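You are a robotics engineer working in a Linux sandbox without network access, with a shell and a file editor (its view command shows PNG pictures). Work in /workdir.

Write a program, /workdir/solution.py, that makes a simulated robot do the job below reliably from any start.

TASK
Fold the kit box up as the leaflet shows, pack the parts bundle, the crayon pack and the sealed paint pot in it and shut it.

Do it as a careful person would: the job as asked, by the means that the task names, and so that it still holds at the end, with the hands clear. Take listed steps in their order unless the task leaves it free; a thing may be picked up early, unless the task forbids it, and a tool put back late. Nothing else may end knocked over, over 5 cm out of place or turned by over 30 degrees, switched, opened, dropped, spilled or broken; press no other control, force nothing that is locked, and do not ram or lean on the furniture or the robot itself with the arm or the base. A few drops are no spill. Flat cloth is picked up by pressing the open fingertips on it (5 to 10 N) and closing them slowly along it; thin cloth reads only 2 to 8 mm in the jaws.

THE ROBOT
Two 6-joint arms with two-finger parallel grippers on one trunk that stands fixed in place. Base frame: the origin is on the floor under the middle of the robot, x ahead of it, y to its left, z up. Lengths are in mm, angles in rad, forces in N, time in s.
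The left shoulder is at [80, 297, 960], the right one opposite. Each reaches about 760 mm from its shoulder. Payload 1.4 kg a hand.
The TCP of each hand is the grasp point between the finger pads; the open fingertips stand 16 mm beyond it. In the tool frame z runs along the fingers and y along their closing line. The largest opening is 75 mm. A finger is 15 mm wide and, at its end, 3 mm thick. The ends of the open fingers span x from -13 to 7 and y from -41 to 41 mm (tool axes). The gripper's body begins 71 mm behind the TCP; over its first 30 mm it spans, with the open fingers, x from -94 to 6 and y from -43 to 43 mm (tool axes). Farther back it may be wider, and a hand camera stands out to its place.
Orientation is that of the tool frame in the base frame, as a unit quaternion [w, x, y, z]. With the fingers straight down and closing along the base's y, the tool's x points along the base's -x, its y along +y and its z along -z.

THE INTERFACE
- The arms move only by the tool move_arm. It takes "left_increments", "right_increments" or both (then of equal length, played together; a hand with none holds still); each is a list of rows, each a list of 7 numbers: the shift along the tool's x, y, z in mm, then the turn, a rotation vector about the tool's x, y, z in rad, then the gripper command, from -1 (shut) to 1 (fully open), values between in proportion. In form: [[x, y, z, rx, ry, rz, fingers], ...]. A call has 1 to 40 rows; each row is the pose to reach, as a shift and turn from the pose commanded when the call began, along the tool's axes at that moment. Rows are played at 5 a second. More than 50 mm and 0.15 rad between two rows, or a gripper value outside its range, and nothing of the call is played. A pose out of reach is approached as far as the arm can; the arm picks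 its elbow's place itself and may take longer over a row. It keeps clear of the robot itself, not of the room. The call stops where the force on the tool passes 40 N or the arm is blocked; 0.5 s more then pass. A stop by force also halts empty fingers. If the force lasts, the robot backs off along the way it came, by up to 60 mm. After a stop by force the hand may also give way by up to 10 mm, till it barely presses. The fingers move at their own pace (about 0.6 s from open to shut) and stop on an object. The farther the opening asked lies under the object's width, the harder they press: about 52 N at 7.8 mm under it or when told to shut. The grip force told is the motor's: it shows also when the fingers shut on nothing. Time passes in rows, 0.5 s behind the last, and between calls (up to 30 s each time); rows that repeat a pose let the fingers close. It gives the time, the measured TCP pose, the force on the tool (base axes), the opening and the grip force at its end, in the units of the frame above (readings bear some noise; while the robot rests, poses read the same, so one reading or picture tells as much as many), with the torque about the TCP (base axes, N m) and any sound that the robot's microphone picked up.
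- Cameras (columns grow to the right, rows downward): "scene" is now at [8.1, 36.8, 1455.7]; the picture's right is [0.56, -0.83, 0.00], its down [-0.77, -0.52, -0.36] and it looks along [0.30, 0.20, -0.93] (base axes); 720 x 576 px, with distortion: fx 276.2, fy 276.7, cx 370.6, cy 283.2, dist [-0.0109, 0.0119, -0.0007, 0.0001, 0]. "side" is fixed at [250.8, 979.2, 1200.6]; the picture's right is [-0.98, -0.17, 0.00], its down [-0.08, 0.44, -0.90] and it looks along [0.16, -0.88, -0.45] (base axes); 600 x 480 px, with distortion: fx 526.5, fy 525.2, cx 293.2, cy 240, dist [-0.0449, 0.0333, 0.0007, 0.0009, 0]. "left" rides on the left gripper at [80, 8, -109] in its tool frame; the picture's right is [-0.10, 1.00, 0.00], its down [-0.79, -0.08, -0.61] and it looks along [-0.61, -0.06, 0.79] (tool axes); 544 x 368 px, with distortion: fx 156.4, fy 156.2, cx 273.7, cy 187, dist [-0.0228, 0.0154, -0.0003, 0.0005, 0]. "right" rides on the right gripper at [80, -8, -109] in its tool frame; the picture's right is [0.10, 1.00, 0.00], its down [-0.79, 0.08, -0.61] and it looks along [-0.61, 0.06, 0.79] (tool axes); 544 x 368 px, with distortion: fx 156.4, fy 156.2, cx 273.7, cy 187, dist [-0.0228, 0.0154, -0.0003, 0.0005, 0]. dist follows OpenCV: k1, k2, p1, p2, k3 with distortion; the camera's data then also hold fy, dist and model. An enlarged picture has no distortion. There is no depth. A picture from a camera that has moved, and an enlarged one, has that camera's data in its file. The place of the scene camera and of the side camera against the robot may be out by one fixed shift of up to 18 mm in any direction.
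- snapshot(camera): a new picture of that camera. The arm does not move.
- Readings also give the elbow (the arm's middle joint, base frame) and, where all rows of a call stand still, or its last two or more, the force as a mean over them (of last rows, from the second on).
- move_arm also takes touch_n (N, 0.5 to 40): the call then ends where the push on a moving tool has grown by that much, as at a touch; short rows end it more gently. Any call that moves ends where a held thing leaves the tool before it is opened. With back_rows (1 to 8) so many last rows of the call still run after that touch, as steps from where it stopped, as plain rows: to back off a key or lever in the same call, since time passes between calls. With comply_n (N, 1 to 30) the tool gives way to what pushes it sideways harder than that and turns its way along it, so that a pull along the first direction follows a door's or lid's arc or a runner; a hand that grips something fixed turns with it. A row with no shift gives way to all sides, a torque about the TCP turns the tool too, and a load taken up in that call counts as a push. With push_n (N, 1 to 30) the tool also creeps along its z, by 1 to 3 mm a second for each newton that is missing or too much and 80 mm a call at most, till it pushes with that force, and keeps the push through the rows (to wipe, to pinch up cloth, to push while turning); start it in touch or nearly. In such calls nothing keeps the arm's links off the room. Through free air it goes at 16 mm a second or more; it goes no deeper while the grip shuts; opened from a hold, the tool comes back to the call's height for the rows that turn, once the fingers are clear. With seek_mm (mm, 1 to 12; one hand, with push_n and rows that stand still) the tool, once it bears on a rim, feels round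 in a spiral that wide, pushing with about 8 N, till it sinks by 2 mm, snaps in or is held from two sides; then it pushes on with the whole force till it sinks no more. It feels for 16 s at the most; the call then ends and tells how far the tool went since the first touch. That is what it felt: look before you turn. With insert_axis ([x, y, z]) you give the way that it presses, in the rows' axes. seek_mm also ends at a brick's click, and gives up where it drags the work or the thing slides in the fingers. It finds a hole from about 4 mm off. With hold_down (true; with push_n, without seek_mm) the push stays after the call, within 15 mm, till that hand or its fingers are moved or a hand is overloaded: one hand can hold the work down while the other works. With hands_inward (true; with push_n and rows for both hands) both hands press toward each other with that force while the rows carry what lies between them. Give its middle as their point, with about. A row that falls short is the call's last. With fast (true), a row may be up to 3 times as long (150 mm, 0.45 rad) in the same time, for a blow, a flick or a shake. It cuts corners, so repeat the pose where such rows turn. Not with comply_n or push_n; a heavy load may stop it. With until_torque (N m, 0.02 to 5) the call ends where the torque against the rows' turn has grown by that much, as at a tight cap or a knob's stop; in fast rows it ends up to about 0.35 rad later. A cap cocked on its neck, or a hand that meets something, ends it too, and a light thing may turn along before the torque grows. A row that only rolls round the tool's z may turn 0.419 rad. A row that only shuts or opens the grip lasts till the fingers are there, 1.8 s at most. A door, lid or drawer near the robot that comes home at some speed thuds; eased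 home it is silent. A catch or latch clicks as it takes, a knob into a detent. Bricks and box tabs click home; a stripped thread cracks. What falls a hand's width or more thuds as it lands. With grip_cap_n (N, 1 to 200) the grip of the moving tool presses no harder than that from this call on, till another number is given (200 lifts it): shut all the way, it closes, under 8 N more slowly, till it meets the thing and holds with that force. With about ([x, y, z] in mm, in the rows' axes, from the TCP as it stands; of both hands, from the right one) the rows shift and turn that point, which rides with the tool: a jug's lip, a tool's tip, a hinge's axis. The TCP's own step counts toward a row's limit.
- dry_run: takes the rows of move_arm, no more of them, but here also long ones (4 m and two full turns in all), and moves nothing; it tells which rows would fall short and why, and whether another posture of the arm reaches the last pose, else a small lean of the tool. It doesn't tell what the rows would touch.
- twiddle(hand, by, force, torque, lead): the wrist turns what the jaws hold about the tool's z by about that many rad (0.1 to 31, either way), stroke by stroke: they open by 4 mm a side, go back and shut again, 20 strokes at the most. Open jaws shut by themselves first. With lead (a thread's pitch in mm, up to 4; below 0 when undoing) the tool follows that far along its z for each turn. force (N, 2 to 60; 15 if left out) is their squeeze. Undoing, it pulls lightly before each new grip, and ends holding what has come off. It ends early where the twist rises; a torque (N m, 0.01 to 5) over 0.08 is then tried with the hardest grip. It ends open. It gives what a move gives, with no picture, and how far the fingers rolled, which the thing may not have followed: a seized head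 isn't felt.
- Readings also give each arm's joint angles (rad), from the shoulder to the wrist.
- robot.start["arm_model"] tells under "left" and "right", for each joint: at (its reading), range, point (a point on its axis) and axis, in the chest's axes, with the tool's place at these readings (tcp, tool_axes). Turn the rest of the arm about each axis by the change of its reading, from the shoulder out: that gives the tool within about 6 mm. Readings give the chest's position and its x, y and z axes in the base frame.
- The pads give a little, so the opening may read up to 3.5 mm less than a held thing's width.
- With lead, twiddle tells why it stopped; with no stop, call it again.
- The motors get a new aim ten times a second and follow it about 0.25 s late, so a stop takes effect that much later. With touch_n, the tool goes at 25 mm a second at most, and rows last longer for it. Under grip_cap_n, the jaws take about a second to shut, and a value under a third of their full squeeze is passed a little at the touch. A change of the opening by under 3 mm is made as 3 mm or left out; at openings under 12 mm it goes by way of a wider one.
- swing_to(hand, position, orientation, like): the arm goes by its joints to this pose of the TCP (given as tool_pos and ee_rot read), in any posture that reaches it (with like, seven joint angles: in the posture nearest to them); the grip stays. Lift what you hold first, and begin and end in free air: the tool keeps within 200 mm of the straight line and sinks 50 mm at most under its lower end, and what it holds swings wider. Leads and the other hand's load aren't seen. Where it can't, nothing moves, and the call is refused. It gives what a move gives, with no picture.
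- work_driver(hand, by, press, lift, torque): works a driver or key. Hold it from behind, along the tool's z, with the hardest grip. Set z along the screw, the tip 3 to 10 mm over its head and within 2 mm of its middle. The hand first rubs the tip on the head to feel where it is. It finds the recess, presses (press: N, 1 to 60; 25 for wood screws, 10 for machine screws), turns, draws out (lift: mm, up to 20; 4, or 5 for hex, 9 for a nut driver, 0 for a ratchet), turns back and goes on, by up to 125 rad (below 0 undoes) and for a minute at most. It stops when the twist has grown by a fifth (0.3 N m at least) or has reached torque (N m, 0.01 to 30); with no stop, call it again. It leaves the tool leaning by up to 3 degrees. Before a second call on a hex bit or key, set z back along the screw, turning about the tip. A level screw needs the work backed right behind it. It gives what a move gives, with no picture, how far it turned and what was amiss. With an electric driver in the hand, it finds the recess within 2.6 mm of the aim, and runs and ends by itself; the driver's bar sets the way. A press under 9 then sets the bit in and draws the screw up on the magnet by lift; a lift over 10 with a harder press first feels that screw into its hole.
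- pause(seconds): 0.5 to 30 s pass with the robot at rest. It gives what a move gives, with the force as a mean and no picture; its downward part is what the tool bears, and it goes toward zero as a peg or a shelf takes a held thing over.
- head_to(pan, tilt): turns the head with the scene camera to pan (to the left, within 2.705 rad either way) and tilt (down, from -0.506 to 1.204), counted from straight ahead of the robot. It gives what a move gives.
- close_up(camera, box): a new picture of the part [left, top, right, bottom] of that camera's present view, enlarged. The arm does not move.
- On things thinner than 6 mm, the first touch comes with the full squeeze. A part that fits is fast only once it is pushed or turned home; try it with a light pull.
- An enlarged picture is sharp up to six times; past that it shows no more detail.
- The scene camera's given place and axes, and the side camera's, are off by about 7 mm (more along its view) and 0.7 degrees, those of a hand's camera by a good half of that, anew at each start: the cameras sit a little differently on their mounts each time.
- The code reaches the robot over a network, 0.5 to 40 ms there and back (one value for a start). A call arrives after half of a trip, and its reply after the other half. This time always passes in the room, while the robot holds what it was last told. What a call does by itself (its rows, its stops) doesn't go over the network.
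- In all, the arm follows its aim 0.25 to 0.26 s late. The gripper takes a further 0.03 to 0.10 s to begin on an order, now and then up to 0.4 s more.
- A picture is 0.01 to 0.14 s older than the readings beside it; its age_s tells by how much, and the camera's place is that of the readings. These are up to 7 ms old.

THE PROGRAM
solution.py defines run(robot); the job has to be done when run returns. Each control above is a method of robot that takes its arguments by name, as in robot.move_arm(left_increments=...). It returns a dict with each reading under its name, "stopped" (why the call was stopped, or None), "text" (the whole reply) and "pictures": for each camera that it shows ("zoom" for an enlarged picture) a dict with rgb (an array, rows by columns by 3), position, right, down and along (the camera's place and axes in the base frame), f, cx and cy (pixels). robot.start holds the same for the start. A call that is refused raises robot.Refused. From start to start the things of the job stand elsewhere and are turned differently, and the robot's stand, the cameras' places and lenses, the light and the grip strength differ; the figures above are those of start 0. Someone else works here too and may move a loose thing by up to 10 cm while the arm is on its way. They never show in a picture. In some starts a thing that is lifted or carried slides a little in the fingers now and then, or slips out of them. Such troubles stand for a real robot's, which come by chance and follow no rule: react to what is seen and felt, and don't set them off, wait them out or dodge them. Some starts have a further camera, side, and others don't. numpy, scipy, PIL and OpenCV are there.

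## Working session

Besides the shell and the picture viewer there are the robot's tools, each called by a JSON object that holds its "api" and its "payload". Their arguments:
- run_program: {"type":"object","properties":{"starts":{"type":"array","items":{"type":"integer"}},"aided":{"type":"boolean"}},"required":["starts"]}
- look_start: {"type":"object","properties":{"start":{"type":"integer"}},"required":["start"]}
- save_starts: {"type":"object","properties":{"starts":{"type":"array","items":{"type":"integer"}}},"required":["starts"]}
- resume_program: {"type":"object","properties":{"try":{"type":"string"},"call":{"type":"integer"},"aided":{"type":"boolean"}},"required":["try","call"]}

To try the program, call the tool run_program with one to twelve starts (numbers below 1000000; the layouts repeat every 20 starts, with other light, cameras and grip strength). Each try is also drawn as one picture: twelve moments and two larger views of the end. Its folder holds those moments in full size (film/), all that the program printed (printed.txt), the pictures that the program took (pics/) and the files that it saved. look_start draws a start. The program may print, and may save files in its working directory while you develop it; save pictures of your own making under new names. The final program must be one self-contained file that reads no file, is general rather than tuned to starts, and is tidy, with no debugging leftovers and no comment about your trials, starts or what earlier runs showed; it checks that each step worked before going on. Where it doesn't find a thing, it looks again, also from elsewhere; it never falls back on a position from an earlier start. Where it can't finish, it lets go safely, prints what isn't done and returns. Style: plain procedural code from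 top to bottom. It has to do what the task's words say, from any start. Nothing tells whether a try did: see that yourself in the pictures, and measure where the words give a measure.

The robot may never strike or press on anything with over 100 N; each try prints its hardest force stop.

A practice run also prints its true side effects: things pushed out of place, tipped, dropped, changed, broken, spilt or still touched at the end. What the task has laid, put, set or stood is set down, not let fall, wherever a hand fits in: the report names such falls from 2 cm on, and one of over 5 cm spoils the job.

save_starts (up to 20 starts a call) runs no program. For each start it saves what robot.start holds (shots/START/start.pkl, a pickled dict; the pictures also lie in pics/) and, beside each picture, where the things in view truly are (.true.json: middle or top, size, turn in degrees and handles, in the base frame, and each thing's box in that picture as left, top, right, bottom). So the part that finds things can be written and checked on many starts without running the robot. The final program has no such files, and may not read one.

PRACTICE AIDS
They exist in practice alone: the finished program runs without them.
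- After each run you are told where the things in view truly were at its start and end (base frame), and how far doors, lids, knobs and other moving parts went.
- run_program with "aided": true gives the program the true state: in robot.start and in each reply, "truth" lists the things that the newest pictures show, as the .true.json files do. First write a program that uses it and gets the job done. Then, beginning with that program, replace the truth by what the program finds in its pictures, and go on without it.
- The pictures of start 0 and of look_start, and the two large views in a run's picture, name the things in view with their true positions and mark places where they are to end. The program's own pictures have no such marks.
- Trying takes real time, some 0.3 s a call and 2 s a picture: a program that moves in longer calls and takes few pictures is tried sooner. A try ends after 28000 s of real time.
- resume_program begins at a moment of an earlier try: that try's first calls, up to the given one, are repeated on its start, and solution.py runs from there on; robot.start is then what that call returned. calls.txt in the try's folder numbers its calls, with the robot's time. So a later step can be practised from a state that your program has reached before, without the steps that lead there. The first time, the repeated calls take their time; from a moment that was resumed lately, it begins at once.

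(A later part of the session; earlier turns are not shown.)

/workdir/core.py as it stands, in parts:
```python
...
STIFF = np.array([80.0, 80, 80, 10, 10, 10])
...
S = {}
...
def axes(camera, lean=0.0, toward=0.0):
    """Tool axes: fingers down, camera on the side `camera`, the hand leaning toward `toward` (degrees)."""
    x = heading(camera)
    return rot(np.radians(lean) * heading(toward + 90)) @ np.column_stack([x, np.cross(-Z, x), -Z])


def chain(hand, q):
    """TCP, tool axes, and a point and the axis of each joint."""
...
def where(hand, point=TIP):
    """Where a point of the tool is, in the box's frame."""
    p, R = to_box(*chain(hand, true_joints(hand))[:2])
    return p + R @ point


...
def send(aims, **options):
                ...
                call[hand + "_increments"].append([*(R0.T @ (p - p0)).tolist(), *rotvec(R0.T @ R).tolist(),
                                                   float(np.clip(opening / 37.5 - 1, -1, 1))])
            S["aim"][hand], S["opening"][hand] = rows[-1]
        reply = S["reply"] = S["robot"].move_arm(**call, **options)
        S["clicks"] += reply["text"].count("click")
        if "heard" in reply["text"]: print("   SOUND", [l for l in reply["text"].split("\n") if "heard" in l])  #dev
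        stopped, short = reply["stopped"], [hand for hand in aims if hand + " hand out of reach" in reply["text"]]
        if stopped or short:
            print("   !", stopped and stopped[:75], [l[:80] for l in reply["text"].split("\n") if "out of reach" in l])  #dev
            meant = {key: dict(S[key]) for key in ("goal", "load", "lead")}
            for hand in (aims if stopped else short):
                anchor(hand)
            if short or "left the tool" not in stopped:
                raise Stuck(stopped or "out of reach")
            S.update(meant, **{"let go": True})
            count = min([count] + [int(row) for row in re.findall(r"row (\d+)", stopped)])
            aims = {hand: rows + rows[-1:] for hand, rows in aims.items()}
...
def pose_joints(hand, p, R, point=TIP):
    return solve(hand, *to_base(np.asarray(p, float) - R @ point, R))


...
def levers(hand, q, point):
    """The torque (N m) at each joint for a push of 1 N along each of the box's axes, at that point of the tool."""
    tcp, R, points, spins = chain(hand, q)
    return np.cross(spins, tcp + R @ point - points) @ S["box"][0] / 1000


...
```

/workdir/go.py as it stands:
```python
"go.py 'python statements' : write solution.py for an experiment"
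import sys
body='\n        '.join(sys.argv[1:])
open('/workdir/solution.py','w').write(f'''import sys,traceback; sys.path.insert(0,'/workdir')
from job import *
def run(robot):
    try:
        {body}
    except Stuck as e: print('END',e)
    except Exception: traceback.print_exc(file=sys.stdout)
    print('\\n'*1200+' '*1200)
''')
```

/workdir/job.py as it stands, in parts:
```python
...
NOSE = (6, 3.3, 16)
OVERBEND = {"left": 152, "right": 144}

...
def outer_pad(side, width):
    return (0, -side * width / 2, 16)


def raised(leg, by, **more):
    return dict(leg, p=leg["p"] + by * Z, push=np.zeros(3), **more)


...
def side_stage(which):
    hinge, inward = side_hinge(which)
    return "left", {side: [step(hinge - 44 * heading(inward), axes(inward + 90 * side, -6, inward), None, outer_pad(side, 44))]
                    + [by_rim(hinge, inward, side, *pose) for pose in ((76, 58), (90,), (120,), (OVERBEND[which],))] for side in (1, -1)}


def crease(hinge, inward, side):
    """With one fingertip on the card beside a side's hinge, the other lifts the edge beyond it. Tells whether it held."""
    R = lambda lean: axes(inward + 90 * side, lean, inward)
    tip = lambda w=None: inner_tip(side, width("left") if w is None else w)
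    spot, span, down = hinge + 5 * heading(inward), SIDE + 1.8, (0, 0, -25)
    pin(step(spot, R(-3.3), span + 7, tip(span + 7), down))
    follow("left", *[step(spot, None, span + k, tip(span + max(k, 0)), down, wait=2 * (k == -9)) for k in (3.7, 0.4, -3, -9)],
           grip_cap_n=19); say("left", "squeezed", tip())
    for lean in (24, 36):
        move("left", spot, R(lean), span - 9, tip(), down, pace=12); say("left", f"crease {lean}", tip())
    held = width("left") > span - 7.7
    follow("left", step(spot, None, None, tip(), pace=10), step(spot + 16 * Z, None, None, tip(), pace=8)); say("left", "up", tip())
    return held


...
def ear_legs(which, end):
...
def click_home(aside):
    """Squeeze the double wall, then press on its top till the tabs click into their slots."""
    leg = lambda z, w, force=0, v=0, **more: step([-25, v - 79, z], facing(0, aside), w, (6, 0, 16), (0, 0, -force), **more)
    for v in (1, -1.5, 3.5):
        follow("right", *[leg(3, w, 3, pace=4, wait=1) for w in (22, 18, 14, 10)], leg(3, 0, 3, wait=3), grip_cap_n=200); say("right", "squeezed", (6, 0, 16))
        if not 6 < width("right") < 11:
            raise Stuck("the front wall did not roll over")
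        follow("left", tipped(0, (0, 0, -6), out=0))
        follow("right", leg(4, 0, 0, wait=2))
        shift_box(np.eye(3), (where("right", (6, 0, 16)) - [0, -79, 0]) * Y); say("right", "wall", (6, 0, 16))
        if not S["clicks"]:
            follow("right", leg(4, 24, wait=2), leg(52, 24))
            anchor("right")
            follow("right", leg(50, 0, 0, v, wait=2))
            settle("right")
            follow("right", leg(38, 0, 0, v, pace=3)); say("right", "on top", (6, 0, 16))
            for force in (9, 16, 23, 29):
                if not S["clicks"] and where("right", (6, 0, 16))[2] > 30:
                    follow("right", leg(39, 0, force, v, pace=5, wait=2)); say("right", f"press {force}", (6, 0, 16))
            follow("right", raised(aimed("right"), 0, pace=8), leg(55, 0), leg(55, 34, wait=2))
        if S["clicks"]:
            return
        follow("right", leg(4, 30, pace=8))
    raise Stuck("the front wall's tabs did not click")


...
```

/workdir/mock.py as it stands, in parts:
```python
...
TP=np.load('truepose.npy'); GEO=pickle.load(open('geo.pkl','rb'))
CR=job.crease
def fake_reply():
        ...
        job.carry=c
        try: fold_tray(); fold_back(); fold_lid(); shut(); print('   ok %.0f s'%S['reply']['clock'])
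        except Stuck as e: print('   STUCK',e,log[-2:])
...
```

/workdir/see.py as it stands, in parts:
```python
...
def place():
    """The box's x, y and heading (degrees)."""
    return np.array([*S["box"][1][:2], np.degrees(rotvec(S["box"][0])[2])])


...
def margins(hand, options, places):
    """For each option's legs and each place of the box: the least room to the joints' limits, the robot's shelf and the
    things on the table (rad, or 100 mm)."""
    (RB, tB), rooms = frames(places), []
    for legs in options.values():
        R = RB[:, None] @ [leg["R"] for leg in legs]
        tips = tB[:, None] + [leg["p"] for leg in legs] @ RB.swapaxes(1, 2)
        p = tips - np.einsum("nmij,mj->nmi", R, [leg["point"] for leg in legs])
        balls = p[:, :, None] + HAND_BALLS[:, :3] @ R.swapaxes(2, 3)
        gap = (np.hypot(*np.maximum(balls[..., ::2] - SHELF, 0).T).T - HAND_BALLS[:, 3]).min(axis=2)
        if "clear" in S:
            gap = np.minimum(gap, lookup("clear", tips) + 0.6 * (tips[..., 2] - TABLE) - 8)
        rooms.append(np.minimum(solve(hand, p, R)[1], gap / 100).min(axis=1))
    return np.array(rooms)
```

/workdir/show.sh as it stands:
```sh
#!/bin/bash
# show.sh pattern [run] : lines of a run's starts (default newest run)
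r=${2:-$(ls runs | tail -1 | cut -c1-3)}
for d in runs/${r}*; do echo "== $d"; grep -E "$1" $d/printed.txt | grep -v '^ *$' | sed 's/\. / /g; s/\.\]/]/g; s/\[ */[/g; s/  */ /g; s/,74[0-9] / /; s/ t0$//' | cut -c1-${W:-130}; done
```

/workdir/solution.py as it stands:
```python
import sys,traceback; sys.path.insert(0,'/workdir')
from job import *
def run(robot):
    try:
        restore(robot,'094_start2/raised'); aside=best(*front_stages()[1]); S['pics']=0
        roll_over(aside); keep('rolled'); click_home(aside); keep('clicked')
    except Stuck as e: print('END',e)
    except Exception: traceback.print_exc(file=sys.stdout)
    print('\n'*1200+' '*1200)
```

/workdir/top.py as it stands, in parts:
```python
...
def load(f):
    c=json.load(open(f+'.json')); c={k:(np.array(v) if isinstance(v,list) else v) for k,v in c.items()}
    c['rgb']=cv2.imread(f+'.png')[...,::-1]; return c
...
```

{"api": "resume_program", "payload": {"try": "094_start2", "call": 158, "aided": true}}

```text
start 2: the program ran to its end; ended at 336 s after 40 calls; force stops 0; side effects: kit box right side is still touched; picture: runs/095_start2/film.png
truly, at the start (base frame, mm): kit box middle [422.0, 123.0, 741.0], turned 72.0 degrees; parts bundle middle [719.0, -111.0, 755.0], turned -63.0 degrees; kit box inside top [420.0, 123.0, 743.0], turned 72.0 degrees; crayon pack middle [648.0, -147.0, 755.0], turned -63.0 degrees; sealed paint pot middle [577.0, -183.0, 759.0], turned -63.0 degrees; kit box back wall middle [326.0, 155.0, 741.0], turned to -0.0 degrees (shut 90.0, open 0.0); kit box left back ear middle [292.0, 48.0, 741.0], turned to 0.0 degrees (shut 90.0, open 0.0); kit box lid middle [236.0, 185.0, 741.0], turned to 0.0 degrees (shut 90.0, open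 0.0); kit box left lid wing middle [201.0, 87.0, 741.0], turned to 0.0 degrees (shut 90.0, open 0.0); kit box left side middle [386.0, 16.0, 741.0], turned to 0.0 degrees (shut 90.0, open 0.0); kit box right back ear middle [363.0, 261.0, 741.0], turned to 0.0 degrees (shut 90.0, open 0.0); kit box right lid wing middle [266.0, 283.0, 741.0], turned to 0.0 degrees (shut 90.0, open 0.0); kit box right side middle [457.0, 230.0, 741.0], turned to 0.0 degrees (shut 90.0, open 0.0); kit box lid flap middle [150.0, 213.0, 741.0], turned to 0.0 degrees (shut 90.0, open 0.0); kit box left front ear middle [482.0, -16.0, 741.0], turned to 0.0 degrees (shut 90.0, open 0.0); kit box front wall middle [517.0, 91.0, 741.0], turned to -0.0 degrees (shut 90.0, open 0.0)
truly, at the end (base frame, mm): kit box middle [365.0, 149.0, 743.0], turned 52.0 degrees; parts bundle middle [719.0, -111.0, 755.0], turned -63.0 degrees; kit box inside top [364.0, 150.0, 744.0], turned 52.0 degrees; crayon pack middle [648.0, -147.0, 755.0], turned -63.0 degrees; sealed paint pot middle [577.0, -183.0, 759.0], turned -63.0 degrees; kit box right back ear middle [346.0, 284.0, 763.0], turned to -1.4 degrees (shut 90.0, open 0.0); kit box wall top middle [428.0, 100.0, 779.0], turned to 81.0 degrees (shut 90.0, open 0.0); kit box inner wall middle [424.0, 102.0, 762.0], turned to 97.8 degrees (shut 90.0, open 0.0); kit box front wall middle [430.0, 98.0, 760.0], turned to 89.3 degrees (shut 90.0, open 0.0); kit box right side middle [423.0, 222.0, 762.0], turned to 90.6 degrees (shut 90.0, open 0.0); kit box left front ear middle [383.0, 44.0, 761.0], turned to 89.4 degrees (shut 90.0, open 0.0); kit box back wall middle [286.0, 211.0, 744.0], turned to -0.7 degrees (shut 90.0, open 0.0); kit box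 left side middle [307.0, 74.0, 762.0], turned to 88.1 degrees (shut 90.0, open 0.0); kit box right front ear middle [471.0, 156.0, 760.0], turned to 89.5 degrees (shut 90.0, open 0.0); kit box right lid wing middle [273.0, 352.0, 745.0], turned to 0.7 degrees (shut 90.0, open 0.0); kit box lid middle [212.0, 269.0, 745.0], turned to -0.1 degrees (shut 90.0, open 0.0)
truly, parts that move: kit box back wall turns from 90 (shut) to 0 (open) degrees: -0 at the start, -0.7 to 14.4 on the way, -0.7 at the end; kit box left back ear turns from 90 (shut) to 0 (open) degrees: 0 at the start, -27.8 to 0.7 on the way, -11.6 at the end; kit box lid turns from 90 (shut) to 0 (open) degrees: 0 at the start, -0.2 to 13 on the way, -0.1 at the end; kit box left lid wing turns from 90 (shut) to 0 (open) degrees: 0 at the start, 0 to 0.2 on the way, 0.2 at the end; kit box left side turns from 90 (shut) to 0 (open) degrees: 0 at the start, 0 to 147.9 on the way, 88.1 at the end; kit box right back ear turns from 90 (shut) to 0 (open) degrees: 0 at the start, -12.8 to 0.1 on the way, -1.4 at the end; kit box right lid wing turns from 90 (shut) to 0 (open) degrees: 0 at the start, 0 to 0.8 on the way, 0.7 at the end; kit box right side turns from 90 (shut) to 0 (open) degrees: 0 at the start, 0 to 141.9 on the way, 90.6 at the end
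8
KEEP clicked call 198 t 335.8 LS=88 RS=91 LFE=89 RFE=90 FW=89 WT=81 IW=98 LBE=-12 box 365,149 52
```

```bash
cd /workdir && ./show.sh . | sed 's/lean \[[^]]*\] //' | cut -c1-110 | tail -n +5
```

```text
guide [0 2 -0] [-1 -1 1] r [-25.3 -66.4 63.4] F [5 -5 5] w39.7 RFE=98 WT=15 IW=11 box 365,148 51
guide [1 5 0] [-1 -1 1] r [-26 -64.7 58.8] F [3 -4 10] w39.7 LFE=94 RFE=102 WT=21
guide [1 4 1] [-1 -0 1] r [-26.1 -64.1 57.8] F [-5 -4 9] w39.7 RFE=104
guide [0 1 2] [-1 -0 2] r [-25.3 -61.3 57 ] F [4 -5 8] w39.7 LFE=96 RFE=107 WT=30
guide [1 -5 5] [-2 -1 3] r [-26.5 -55.5 50 ] F [3 -5 6] w39.7 LFE=101 WT=49
guide [2 -5 5] [-3 -1 4] r [-26.8 -55.6 49.9] F [3 -4 6] w39.7 
guide [2 -5 5] [-3 -2 6] r [-26.5 -55.6 50.4] F [-0 -2 6] w39.7 
guide [4 -5 2] [-3 -3 5] r [-29.1 -60 45.2] F [1 1 10] w40.0 RFE=96 WT=58
guide [4 -5 2] [-3 -3 6] r [-28.7 -60.2 44.6] F [-2 1 11] w40.0 LS=79
guide [3 -4 2] [-2 -4 6] r [-28.3 -60.9 44.8] F [-1 1 11] w40.2 RFE=93
guide [5 -4 2] [-2 -4 5] r [-29.8 -60.6 37.1] F [-1 3 14] w40.3 RFE=90 IW=36
guide [4 -5 2] [-1 -4 5] r [-29.5 -60.4 36.8] F [0 3 14] w40.3 LS=81
guide [4 -4 3] [-1 -5 5] r [-29.2 -61.5 36.1] F [0 4 15] w40.3 WT=61
guide [1 -0 -3] [1 0 -2] r [-26.4 -55.7 37.3] F [0 -2 11] w37.3 LS=83 WT=63
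guide [2 -0 -2] [2 0 -3] r [-26.8 -55.9 36.1] F [-4 -1 12] w37.3 
guide [1 2 -9] [4 0 -6] r [-26.3 -56.9 34.7] F [-4 0 16] w34.2 RFE=93 WT=64 IW=40
guide [4 -4 21] [0 -0 1] r [-29.1 -51.5 4.9] F [1 1 4] w34.6 LS=90 LFE=89 RFE=89 FW=87 WT=96 IW=42 box 366,147
guide [5 -1 12] [-1 -0 4] r [-30.1 -55.9 2.2] F [3 -0 5] w29.8 LS=88 WT=87 IW=57
guide [5 -3 11] [-3 -1 7] r [-30 -54.3 2.9] F [2 -1 0] w29.6 
 ! stopped in row 2 (right hand): the held thing left the tool; the commanded []
guide [5 1 1] [-2 -1 6] r [-29.8 -59.7 3.2] F [2 0 2] w22.7 WT=91 IW=67 box 366,147 51
guide [4 -0 1] [-1 -1 5] r [-29.4 -58.6 3.2] F [5 -1 1] w22.7 
KEEP rolled call 184 t 317.4 LS=89 RS=92 LFE=89 RFE=89 FW=88 WT=92 IW=67 LBE=-12 box 366,147 51
 ! stopped in row 9 (right hand): the held thing left the tool; the commanded []
squeezed r [-28.7 -79.9 2 ] F [-1 -1 5] w8.6 FW=90 WT=72 IW=108 box 367,148 52
wall r [-28.2 -79 3.1] F [-3 -0 -1] w8.5 RS=91 BW=-1 box 366,148 52 t1
on top r [-25.6 -78 41 ] F [-3 2 3] w0.0 WT=75 IW=104 box 365,149 52 t1
 SOUND ['heard: click, click']
press 9 r [-27.8 -78.1 37.7] F [2 1 8] w0.0 WT=81 IW=98
KEEP clicked call 198 t 335.8 LS=88 RS=91 LFE=89 RFE=90 FW=89 WT=81 IW=98 LBE=-12 box 365,149 52
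```

```bash
cd /workdir && python3 - <<'E'
s=open('job.py').read()
s=s.replace('''            for force in (9, 16, 23, 29):
                if not S["clicks"] and where("right", (6, 0, 16))[2] > 30:''','''            for force in (9, 16, 22, 28):
                if (force < 25 or not S["clicks"]) and where("right", (6, 0, 16))[2] > 30:''')
open('job.py','w').write(s)
E
python3 go.py "restore(robot,'094_start2/ears'); S['pics']=0" "attempt(fold_front,tries=1); keep('front'); fold_back(); fold_lid(); attempt(shut,tries=1); keep('shut')"
```

```text
(no output)
```

{"api": "resume_program", "payload": {"try": "094_start2", "call": 142, "aided": true}}

```text
start 2: the program ran to its end; ended at 393 s after 105 calls; force stops 0; side effects: kit box is still touched; picture: runs/096_start2/film.png
truly, at the start (base frame, mm): kit box middle [422.0, 123.0, 741.0], turned 72.0 degrees; parts bundle middle [719.0, -111.0, 755.0], turned -63.0 degrees; kit box inside top [420.0, 123.0, 743.0], turned 72.0 degrees; crayon pack middle [648.0, -147.0, 755.0], turned -63.0 degrees; sealed paint pot middle [577.0, -183.0, 759.0], turned -63.0 degrees; kit box back wall middle [326.0, 155.0, 741.0], turned to -0.0 degrees (shut 90.0, open 0.0); kit box left back ear middle [292.0, 48.0, 741.0], turned to 0.0 degrees (shut 90.0, open 0.0); kit box lid middle [236.0, 185.0, 741.0], turned to 0.0 degrees (shut 90.0, open 0.0); kit box left lid wing middle [201.0, 87.0, 741.0], turned to 0.0 degrees (shut 90.0, open 0.0); kit box left side middle [386.0, 16.0, 741.0], turned to 0.0 degrees (shut 90.0, open 0.0); kit box right back ear middle [363.0, 261.0, 741.0], turned to 0.0 degrees (shut 90.0, open 0.0); kit box right lid wing middle [266.0, 283.0, 741.0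], turned to 0.0 degrees (shut 90.0, open 0.0); kit box right side middle [457.0, 230.0, 741.0], turned to 0.0 degrees (shut 90.0, open 0.0); kit box lid flap middle [150.0, 213.0, 741.0], turned to 0.0 degrees (shut 90.0, open 0.0); kit box left front ear middle [482.0, -16.0, 741.0], turned to 0.0 degrees (shut 90.0, open 0.0); kit box front wall middle [517.0, 91.0, 741.0], turned to -0.0 degrees (shut 90.0, open 0.0)
truly, at the end (base frame, mm): kit box middle [353.0, 169.0, 741.0], turned 44.0 degrees; parts bundle middle [719.0, -111.0, 755.0], turned -63.0 degrees; kit box inside top [351.0, 171.0, 743.0], turned 44.0 degrees; crayon pack middle [648.0, -147.0, 755.0], turned -63.0 degrees; sealed paint pot middle [577.0, -183.0, 759.0], turned -63.0 degrees; kit box left back ear middle [213.0, 171.0, 760.0], turned to -11.5 degrees (shut 90.0, open 0.0); kit box back wall middle [282.0, 241.0, 741.0], turned to 0.0 degrees (shut 90.0, open 0.0); kit box left side middle [285.0, 103.0, 760.0], turned to 88.1 degrees (shut 90.0, open 0.0); kit box left lid wing middle [140.0, 238.0, 742.0], turned to 0.2 degrees (shut 90.0, open 0.0); kit box lid middle [216.0, 309.0, 742.0], turned to -0.0 degrees (shut 90.0, open 0.0); kit box left front ear middle [356.0, 63.0, 761.0], turned to 89.4 degrees (shut 90.0, open 0.0); kit box right back ear middle [350.0, 307.0, 760.0], turned to -1.4 degrees (shut 90.0, open 0.0); kit box inner wall middle [405.0, 116.0, 761.0], turned to 97.3 degrees (shut 90.0, open 0.0); kit box wall top middle [408.0, 113.0, 779.0], turned to 81.4 degrees (shut 90.0, open 0.0); kit box front wall middle [410.0, 111.0, 760.0], turned to 89.2 degrees (shut 90.0, open 0.0); kit box right side middle [420.0, 235.0, 760.0], turned to 90.4 degrees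 (shut 90.0, open 0.0)
truly, parts that move: kit box back wall turns from 90 (shut) to 0 (open) degrees: -0 at the start, -0.7 to 14.8 on the way, 0 at the end; kit box left back ear turns from 90 (shut) to 0 (open) degrees: 0 at the start, -27.8 to 0.7 on the way, -11.5 at the end; kit box lid turns from 90 (shut) to 0 (open) degrees: 0 at the start, -0.2 to 13.5 on the way, -0 at the end; kit box left lid wing turns from 90 (shut) to 0 (open) degrees: 0 at the start, 0 to 0.2 on the way, 0.2 at the end; kit box left side turns from 90 (shut) to 0 (open) degrees: 0 at the start, 0 to 147.9 on the way, 88.1 at the end; kit box right back ear turns from 90 (shut) to 0 (open) degrees: 0 at the start, -12.8 to 0.1 on the way, -1.4 at the end; kit box right lid wing turns from 90 (shut) to 0 (open) degrees: 0 at the start, 0 to 1.9 on the way, 1.4 at the end; kit box right side turns from 90 (shut) to 0 (open) degrees: 0 at the start, 0 to 141.9 on the way, 90.4 at the end
ll 247 t 392.6 LS=88 RS=90 LFE=89 RFE=90 FW=89 WT=81 IW=97 LBE=-12 box 353,169 44
END out of reach
```

```bash
cd /workdir && ./show.sh . | sed -n '/squeezed/,$p' | sed 's/lean \[[^]]*\] //' | cut -c1-120 | head -90
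```

```text
squeezed r [-23.9 -80.5 8.2] F [-3 1 7] w8.6 LS=88 WT=71 IW=109 box 368,148 52
wall r [-23.4 -79 9.2] F [-1 -0 1] w8.5 RS=91 BW=-1 box 367,148 52 t1
on top r [-24 -77.3 40.3] F [2 -1 4] w0.0 WT=79 IW=100 box 367,149 52 t1
 SOUND ['heard: click, click']
press 9 r [-26 -77.1 37.8] F [1 0 7] w0.0 WT=81 IW=98
press 16 r [-28.2 -76.8 35.6] F [-0 -0 15] w0.0 box 366,149 52 t1
press 22 r [-28.4 -76.6 35.5] F [0 0 17] w0.0 
off r [-28.2 -78.6 75.7] F [6 0 -0] w33.9 
off l [100.7 73.2 71.8] F [-1 -0 -3] w40.2 box 366,149 52
KEEP front call 204 t 348.8 LS=88 RS=90 LFE=89 RFE=90 FW=89 WT=81 IW=97 LBE=-12 box 366,149 52
 place [377 143 53] 0.04 -> [370 160 44] [26 90 131 169]
 look208 l [49] [2 -5] -1.4 err [3 -18] 
pinch l [94.3 -2.2 20.3] F [-2 3 -0] w2.1 box 367,150 52
carried l [94.3 -0.1 20 ] F [1 -3 -2] w2.1 box 353,169 45
off l [92.2 12.3 63.2] F [-1 1 -3] w34.1 box 353,169 44
 look216 l [57] [-3 8] -0.4 err [3 -11] 
 ! None ['left hand out of reach, approached as far as the arm can: row 5 (row 5: the arm ']
FAIL fold_ear ('left', 'back') out of reach
KEEP fail222 call 222 t 369.7 LS=88 RS=90 LFE=89 RFE=90 FW=89 WT=81 IW=97 LBE=-12 box 353,169 44
 place [363 164 44] 0.25 -> [370 160 44] [26 90 131 169]
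 look231 l [50] [0 0] -0.2 err [3 -10] 
 ! None ['left hand out of reach, approached as far as the arm can: row 5 (row 5: the arm ']
FAIL fold_ear ('left', 'back') out of reach
KEEP fail235 call 235 t 381.7 LS=88 RS=90 LFE=89 RFE=90 FW=89 WT=81 IW=97 LBE=-12 box 353,169 44
 place [363 164 43] 0.24 -> [370 160 44] [26 90 131 169]
 look244 l [52] [-1 1] 0.0 err [3 -9] 
 ! None ['left hand out of reach, approached as far as the arm can: row 5 (row 5: the arm ']
FAIL fold_ear ('left', 'back') out of reach
KEEP fail247 call 247 t 392.6 LS=88 RS=90 LFE=89 RFE=90 FW=89 WT=81 IW=97 LBE=-12 box 353,169 44
END out of reach
```

```bash
cd /workdir && sed -i 's/if (force < 25 or not S\["clicks"\]) and where/if not S["clicks"] and where/' job.py && sed -i 's/\[l\[:80\] for l in reply/[l[55:330] for l in reply/' core.py && python3 - <<'E'
import sys; sys.path.insert(0,'/workdir')
from job import *
S.update(pickle.load(open('runs/096_start2/fail247.pkl','rb'))); np.set_printoptions(precision=2)
print(S['reply']['text'][:700]); print(place(), np.degrees(S['offset']['left']))
legs=ear_legs('left','back')
for l in (raised(legs[0],50),legs[0],legs[6],legs[12]):
    q,room=pose_joints('left',l['p'],l['R'],l['point']); p,R,pts,_=chain('left',q); load=levers('left',q,l['point'])@l['push']
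    qa=q-S['offset']['left']+load/STIFF; pa,Ra,pp,_=chain('left',qa)
    print(q,round(room,2),'tcp',p.round(),'wrist',pts[4].round(),'aim',qa,pa.round(),pp[4].round(),'cam',(pa+Ra@[80,8,-109]).round(),'body',(pa+Ra@[-94,0,-71]).round())
E
```

```text
clock: 392.6
left_tool_pos: [238.6, 185.5, 761.7]
left_ee_rot: [0.081, 0.51, 0.844, -0.146]
left_wrist_force: [1.5, -1.1, 0.3]
left_ft_torque: [-0.01, -0.16, 0.05]
left_width: 73.9
left_grip_force: 0.0
left_joint angles: [0.447, 0.222, 0.0, 2.595, 0.188, 1.264, -0.62]
left_elbow: [130.1, 266.0, 1218.0]
right_tool_pos: [286.4, -416.2, 1009.3]
right_ee_rot: [0.062, 0.259, 0.964, -0.02]
right_wrist_force: [0.4, -0.6, 0.3]
right_ft_torque: [0.0, 0.01, 0.05]
right_width: 33.9
right_grip_force: 0.1
right_joint angles: [-0.475, -0.014, 0.0, 1.709, 1.318, 1.583, 0.049]
right_elbow: [73.9, -306.9, 1224.0]
chest position: [-0.1, -0.0, 959.8]
chest axes: [[1.0, 0.0, 0.0], [0.0, 1.0, 0.0], [0.0, 0.0, 1.
[361.35 164.22  43.46] [ 0.77 -0.56  0.68 -3.73 -0.19 -0.74]
[ 0.46  0.01  2.53  0.4   1.26 -0.63] 0.53 tcp [248. 177. 813.] wrist [261. 200. 983.] aim [ 0.45  0.02  2.52  0.46  1.26 -0.62] [238. 185. 813.] [261. 203. 983.] cam [210. 292. 892.] body [283. 130. 907.]
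[ 0.46  0.21  2.61  0.13  1.26 -0.63] 0.46 tcp [248. 177. 763.] wrist [261. 200. 933.] aim [ 0.45  0.26  2.63  0.25  1.26 -0.61] [203. 201. 752.] [247. 210. 919.] cam [184. 303. 840.] body [259. 141. 837.]
[ 0.26  0.3   2.52  0.31  1.03 -1.3 ] 0.55 tcp [264. 195. 761.] wrist [286. 240. 926.] aim [ 0.25  0.35  2.54  0.39  1.11 -1.28] [231. 220. 748.] [274. 246. 913.] cam [254. 337. 812.] body [258. 162. 847.]
[0.44 0.45 2.27 0.41 1.45 0.13] 0.79 tcp [275. 171. 760.] wrist [323. 178. 925.] aim [0.42 0.5  2.28 0.4  1.46 0.14] [263. 182. 747.] [320. 183. 909.] cam [198. 221. 859.] body [360. 161. 811.]
```

```bash
cd /workdir && python3 - <<'E'
s=open('see.py').read()
s=s.replace('''.min(axis=2)
        if "clear" in S:''','''.min(axis=2)
        gap += [2 * leg["push"][2] for leg in legs]
        if "clear" in S:''')
open('see.py','w').write(s)
s=open('job.py').read()
s=s.replace("axes(inward + 90 * side, -6, inward), None, outer_pad(side, 44))]","axes(inward + 90 * side, -6, inward), 44, outer_pad(side, 44), CREASE_PUSH)]").replace("SIDE + 1.8, (0, 0, -25)","SIDE + 1.8, CREASE_PUSH").replace("OVERBEND = {","CREASE_PUSH = (0, 0, -25)\nOVERBEND = {")
open('job.py','w').write(s)
E
sed -i 's/^        try: fold_tray/        job.print=lambda *a:(log.append(a),a[0]=="  place" and V and print(*a))\n        try: fold_tray/; s/^CR=job.crease/CR=job.crease; import os; V=os.environ.get("V")/' mock.py
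export OMP_NUM_THREADS=1 OPENBLAS_NUM_THREADS=1; (python3 mock.py 0 1 2 3 4 5 6 7 8 9 > /tmp/m1 2>&1 & python3 mock.py 10 11 12 13 14 15 16 17 18 19 > /tmp/m2 2>&1; wait); cat /tmp/m1 /tmp/m2 | sed 's/\. / /g; s/\.\]/]/g; s/\[ */[/g; s/  */ /g; s/^ *\[[^]]*\] //; s/ for / /; s/fold_//' | tr '\n' ' ' | sed 's/==/\n/g' | cut -c1-260 | head -12; cat /tmp/m1 /tmp/m2 | grep -c ok
```

```text
 0 [360 256 23] -0.13 -> [380 220 52] [12 83 11 127] side 0.05 -> [400 220 52] [25 93 72 141] ear -0.22 -> [440 170 52] [14 89 21 111] raise_back  ok 424 s 
 1 [347 184 37] -0.27 -> [380 220 52] [12 96 16 178] side 0.05 -> [400 220 52] [25 93 78 177] ear -0.22 -> [440 160 48] [15 89 19 161] raise_back  ok 422 s 
 2 [422 123 72] -0.45 -> [390 160 52] [17 97 110 192] side -0.32 -> [440 160 48] [15 76 98 164] raise_back  ok 413 s 
 3 [323 158 63] -0.32 -> [380 220 52] [12 80 19 183] side 0.05 -> [400 220 52] [25 93 79 198] ear -0.22 -> [440 170 52] [14 89 16 154] raise_back  ok 423 s 
 4 [431 137 54] -0.29 -> [390 160 52] [17 91 45 81] side -0.32 -> [440 160 48] [15 76 71 112] raise_back  ok 414 s 
 5 [300 151 25] -0.62 -> [380 200 52] [13 44 17 74] side 0.05 -> [390 150 44] [21 72 23 106] ear -0.22 -> [440 160 48] [15 30 23 92] raise_back  ok 423 s 
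 6 [407 192 53] 0.04 -> [390 170 52] [16 93 18 95] side -0.32 -> [440 160 48] [15 77 55 115] raise_back  ok 412 s 
 7 [380 55 29] -0.32 -> [390 160 52] [17 50 41 138] side -0.32 -> [430 130 44] [15 49 30 93] raise_back  ok 416 s 
 8 [393 165 44] -0.01 -> [390 160 52] [17 91 62 143] side -0.32 -> [440 160 48] [15 76 87 134] raise_back  ok 413 s 
 9 [341 171 47] -0.29 -> [390 160 52] [17 73 30 108] side -0.32 -> [440 160 48] [15 36 25 63] raise_back  ok 412 s 
 10 [404 273 20] -0.20 -> [380 210 52] [13 73 29 120] side 0.05 -> [400 210 52] [25 93 93 134] ear -0.22 -> [440 160 48] [15 88 37 115] raise_back  ok 429 s 
20
```

```bash
cd /workdir && python3 go.py "restore(robot,'096/front'); S['pics']=1" "fold_back(); fold_lid(); attempt(shut,tries=1); keep('shut')"
```

```text
(no output)
```

{"api": "resume_program", "payload": {"try": "096_start2", "call": 204, "aided": true}}

```text
start 2: the program ran to its end; ended at 550 s after 106 calls; force stops 0; side effects: kit box flap is still touched; picture: runs/097_start2/film.png
truly, at the start (base frame, mm): kit box middle [422.0, 123.0, 741.0], turned 72.0 degrees; parts bundle middle [719.0, -111.0, 755.0], turned -63.0 degrees; kit box inside top [420.0, 123.0, 743.0], turned 72.0 degrees; crayon pack middle [648.0, -147.0, 755.0], turned -63.0 degrees; sealed paint pot middle [577.0, -183.0, 759.0], turned -63.0 degrees; kit box back wall middle [326.0, 155.0, 741.0], turned to -0.0 degrees (shut 90.0, open 0.0); kit box left back ear middle [292.0, 48.0, 741.0], turned to 0.0 degrees (shut 90.0, open 0.0); kit box lid middle [236.0, 185.0, 741.0], turned to 0.0 degrees (shut 90.0, open 0.0); kit box left lid wing middle [201.0, 87.0, 741.0], turned to 0.0 degrees (shut 90.0, open 0.0); kit box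 left side middle [386.0, 16.0, 741.0], turned to 0.0 degrees (shut 90.0, open 0.0); kit box right back ear middle [363.0, 261.0, 741.0], turned to 0.0 degrees (shut 90.0, open 0.0); kit box right lid wing middle [266.0, 283.0, 741.0], turned to 0.0 degrees (shut 90.0, open 0.0); kit box right side middle [457.0, 230.0, 741.0], turned to 0.0 degrees (shut 90.0, open 0.0); kit box lid flap middle [150.0, 213.0, 741.0], turned to 0.0 degrees (shut 90.0, open 0.0); kit box left front ear middle [482.0, -16.0, 741.0], turned to 0.0 degrees (shut 90.0, open 0.0); kit box front wall middle [517.0, 91.0, 741.0], turned to -0.0 degrees (shut 90.0, open 0.0)
truly, at the end (base frame, mm): kit box middle [392.0, 204.0, 747.0], turned 49.0 degrees; parts bundle middle [719.0, -111.0, 755.0], turned -63.0 degrees; kit box inside top [391.0, 206.0, 748.0], turned 49.0 degrees; crayon pack middle [648.0, -147.0, 755.0], turned -63.0 degrees; sealed paint pot middle [577.0, -183.0, 759.0], turned -63.0 degrees; kit box wall top middle [450.0, 155.0, 790.0], turned to 81.6 degrees (shut 90.0, open 0.0); kit box left side middle [329.0, 134.0, 766.0], turned to 88.2 degrees (shut 90.0, open 0.0); kit box inner wall middle [448.0, 157.0, 772.0], turned to 97.2 degrees (shut 90.0, open 0.0); kit box left back ear middle [285.0, 200.0, 761.0], turned to 94.2 degrees (shut 90.0, open 0.0); kit box left front ear middle [403.0, 100.0, 771.0], turned to 89.4 degrees (shut 90.0, open 0.0); kit box front wall middle [453.0, 152.0, 771.0], turned to 89.2 degrees (shut 90.0, open 0.0); kit box right side middle [453.0, 277.0, 766.0], turned to 89.3 degrees (shut 90.0, open 0.0); kit box back wall middle [317.0, 269.0, 747.0], turned to 20.3 degrees (shut 90.0, open 0.0); kit box right back ear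 middle [381.0, 311.0, 760.0], turned to 92.3 degrees (shut 90.0, open 0.0); kit box right front ear middle [497.0, 208.0, 771.0], turned to 89.4 degrees (shut 90.0, open 0.0); kit box lid middle [247.0, 330.0, 770.0], turned to -3.1 degrees (shut 90.0, open 0.0)
truly, parts that move: kit box back wall turns from 90 (shut) to 0 (open) degrees: -0 at the start, -0.7 to 91.9 on the way, 20.3 at the end; kit box left back ear turns from 90 (shut) to 0 (open) degrees: 0 at the start, -11.6 to 162.3 on the way, 94.2 at the end; kit box lid turns from 90 (shut) to 0 (open) degrees: 0 at the start, -3.2 to 13.5 on the way, -3.1 at the end; kit box left lid wing turns from 90 (shut) to 0 (open) degrees: 0 at the start, 0 to 0.2 on the way, 0.2 at the end; kit box left side turns from 90 (shut) to 0 (open) degrees: 0 at the start, 0 to 90.5 on the way, 88.2 at the end; kit box right back ear turns from 90 (shut) to 0 (open) degrees: 0 at the start, -4.3 to 159.3 on the way, 92.3 at the end; kit box right lid wing turns from 90 (shut) to 0 (open) degrees: 0 at the start, 0 to 1.9 on the way, 1.1 at the end; kit box right side turns from 90 (shut) to 0 (open) degrees: 0 at the start, 0 to 92.5 on the way, 89.3 at the end
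=89 FW=89 WT=82 IW=97 LBE=94 RBE=92 BW=20 LID=-3 box 392,204 49
END the back wall does not stay up
```

```bash
cd /workdir && ./show.sh . | sed 's/lean \[[^]]*\] //' | cut -c1-120 | head -100
```

```text
== runs/097_start2
 place [377 143 53] 0.00 -> [380 210 32] [25 85 109 182]
 look208 l [46] [3 -3] -2.0 err [4 -16] 
pinch l [94.9 -3.3 21.2] F [-1 2 1] w1.9 box 368,152 52
carried l [94.2 -1.7 20.7] F [-4 1 1] w1.9 box 366,218 33
off l [92.2 23.4 58.4] F [1 -2 -3] w33.9 box 366,219 33
 look216 l [61] [-3 5] -0.4 err [5 -10] 
pin l [-41.1 77.5 1.1] F [1 -1 5] w74.1 box 365,219 33
swept l [-40.1 70.6 1.7] F [2 -1 14] w43.8 LBE=162 box 362,219 33
off l [-55 78.7 57.4] F [0 -0 -2] w28.2 LBE=95 box 361,216 33
 look224 l [79, 73] [-5 4] 0.2 err [5 -6] LBE=90/95
 place [369 214 32] 0.26 -> [369 214 32] [26 104 115 192]
 look229 l [80] [4 -2] 0.4 err [10 -7] 
pin l [37.1 77.7 1 ] F [2 -2 10] w73.8 
swept l [35.5 72.6 1.6] F [-1 2 18] w44.0 RBE=159 box 361,220 33
off l [56 81.5 57.3] F [-1 1 -4] w27.5 RBE=93 box 362,220 33
 look237 l [88, 83] [3 -0] -0.1 err [9 -11] RBE=91/93
KEEP backears call 237 t 412.4 LS=89 RS=90 LFE=89 RFE=90 FW=89 WT=82 IW=97 LBE=95 RBE=93 box 362,220 33
 place [376 216 32] 0.27 -> [376 216 32] [27 104 108 185]
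 look241 l [83] [-3 2] -0.5 err [7 -9] 
pinch l [94.2 39.7 12.6] F [0 -1 1] w2.1 box 361,220 32
tipped l [89.5 96 46.2] F [-5 -10 23] w2.1 BW=82 LID=7 box 312,291,830 30 t89
back l [93.9 62.9 39.4] F [-5 3 -0] w2.1 BW=45 LID=-0 box 345,245,801 32 t46
 place [373 216 32] -0.40 -> [430 180 48] [11 93 67 135]
carried l [95.2 61.6 39.4] F [-1 3 1] w2.1 box 398,205,802 48 t45
down l [97.4 38 18.8] F [-2 2 5] w2.9 BW=31 box 418,191,764 49 t16
off l [93.1 60.7 54.6] F [2 -4 -3] w39.8 box 418,190,762 48 t15
 look252 l [36, 69] [7 -1] 0.4 err [8 -17] BW=8/30 LID=8/-1
FAIL raise_back () the back wall does not stay up
KEEP fail252 call 252 t 445.9 LS=88 RS=91 LFE=89 RFE=90 FW=89 WT=82 IW=97 LBE=94 RBE=92 BW=30 box 418,190 48
 place [436 185 48] 0.01 -> [380 180 48] [25 89 106 181]
 look260 l [6] [-4 2] -0.7 err [4 -15] 
pinch l [95.1 0.7 21 ] F [-3 4 2] w2.1 BW=27 box 424,192,758 49 t12
carried l [96.1 -1.4 21.2] F [0 0 2] w2.1 box 371,186,759 48 t12
off l [94.4 20.4 58.3] F [3 -5 -3] w34.1 LID=-2 box 371,186,757 48 t11
 look270 l [11] [2 5] -0.2 err [4 -6] 
pinch l [96.1 -19.3 13.6] F [-0 -3 2] w2.1 BW=20 box 371,184 48 t3
tipped l [95.1 102 99.5] F [-1 2 13] w2.1 RBE=114 BW=92 LID=4 box 299,246,826 50 t96
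back l [93.2 20.8 80.5] F [-3 5 -1] w2.1 RBE=92 BW=48 box 346,204,805 48 t49
 place [380 180 48] -0.38 -> [430 180 48] [11 81 67 135]
carried l [94.1 20 83.6] F [-3 3 -1] w2.1 box 396,206,807 49 t49
down l [95.5 -18.8 16.6] F [0 1 5] w2.9 BW=24 box 417,190,751 49 t7
off l [94.3 0.1 54.7] F [-2 -0 -1] w39.8 BW=28 box 414,189,757 48 t11
 look282 l [51, 82] [4 2] 0.1 err [8 -16] BW=10/28 LID=5/-3
FAIL raise_back () the back wall does not stay up
KEEP fail282 call 282 t 499.5 LS=88 RS=90 LFE=89 RFE=90 FW=89 WT=82 IW=97 LBE=94 RBE=92 BW=28 LID=-3 box 414,189 48
 place [431 184 48] 0.06 -> [380 180 48] [25 91 106 181]
 look290 l [4] [-4 2] -0.4 err [3 -14] 
pinch l [95.2 -1.6 21.9] F [-2 3 3] w2.1 box 419,191,757 49 t11
carried l [95.4 -1 21.1] F [-2 3 1] w2.1 box 369,187,758 49 t12
off l [94.1 22.3 57 ] F [1 -3 -2] w34.1 LID=-3 box 369,187,758 49 t11
 look299 l [17] [1 -19] -0.5 err [4 -32] 
pinch l [94.9 -18.4 15.7] F [-1 2 3] w2.1 BW=17 box 371,185 49
tipped l [93.5 96 117.7] F [2 0 22] w2.2 RS=88 BW=82 LID=-0 box 316,233,822 48 t82
back l [93.8 20.3 82.8] F [-3 5 0] w2.1 BW=34 box 349,205,792 49 t32
 place [395 168 48] -0.22 -> [430 180 48] [11 81 67 135]
carried l [93.8 19.7 82.3] F [-4 2 1] w2.1 box 383,215,791 49 t32
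down l [91.2 -11.1 10.9] F [-3 5 5] w2.9 BW=16 box 392,204 49
off l [94.5 0.2 55.8] F [4 -7 -2] w39.8 BW=20 box 392,204 49 t4
 look310 l [70, 94] [-1 33] 0.5 err [7 -12] BW=11/20 LID=3/-3
FAIL raise_back () the back wall does not stay up
KEEP fail310 call 310 t 550.4 LS=88 RS=89 LFE=89 RFE=89 FW=89 WT=82 IW=97 LBE=94 RBE=92 BW=20 LID=-3 box 392,204 49
END the back wall does not stay up
```

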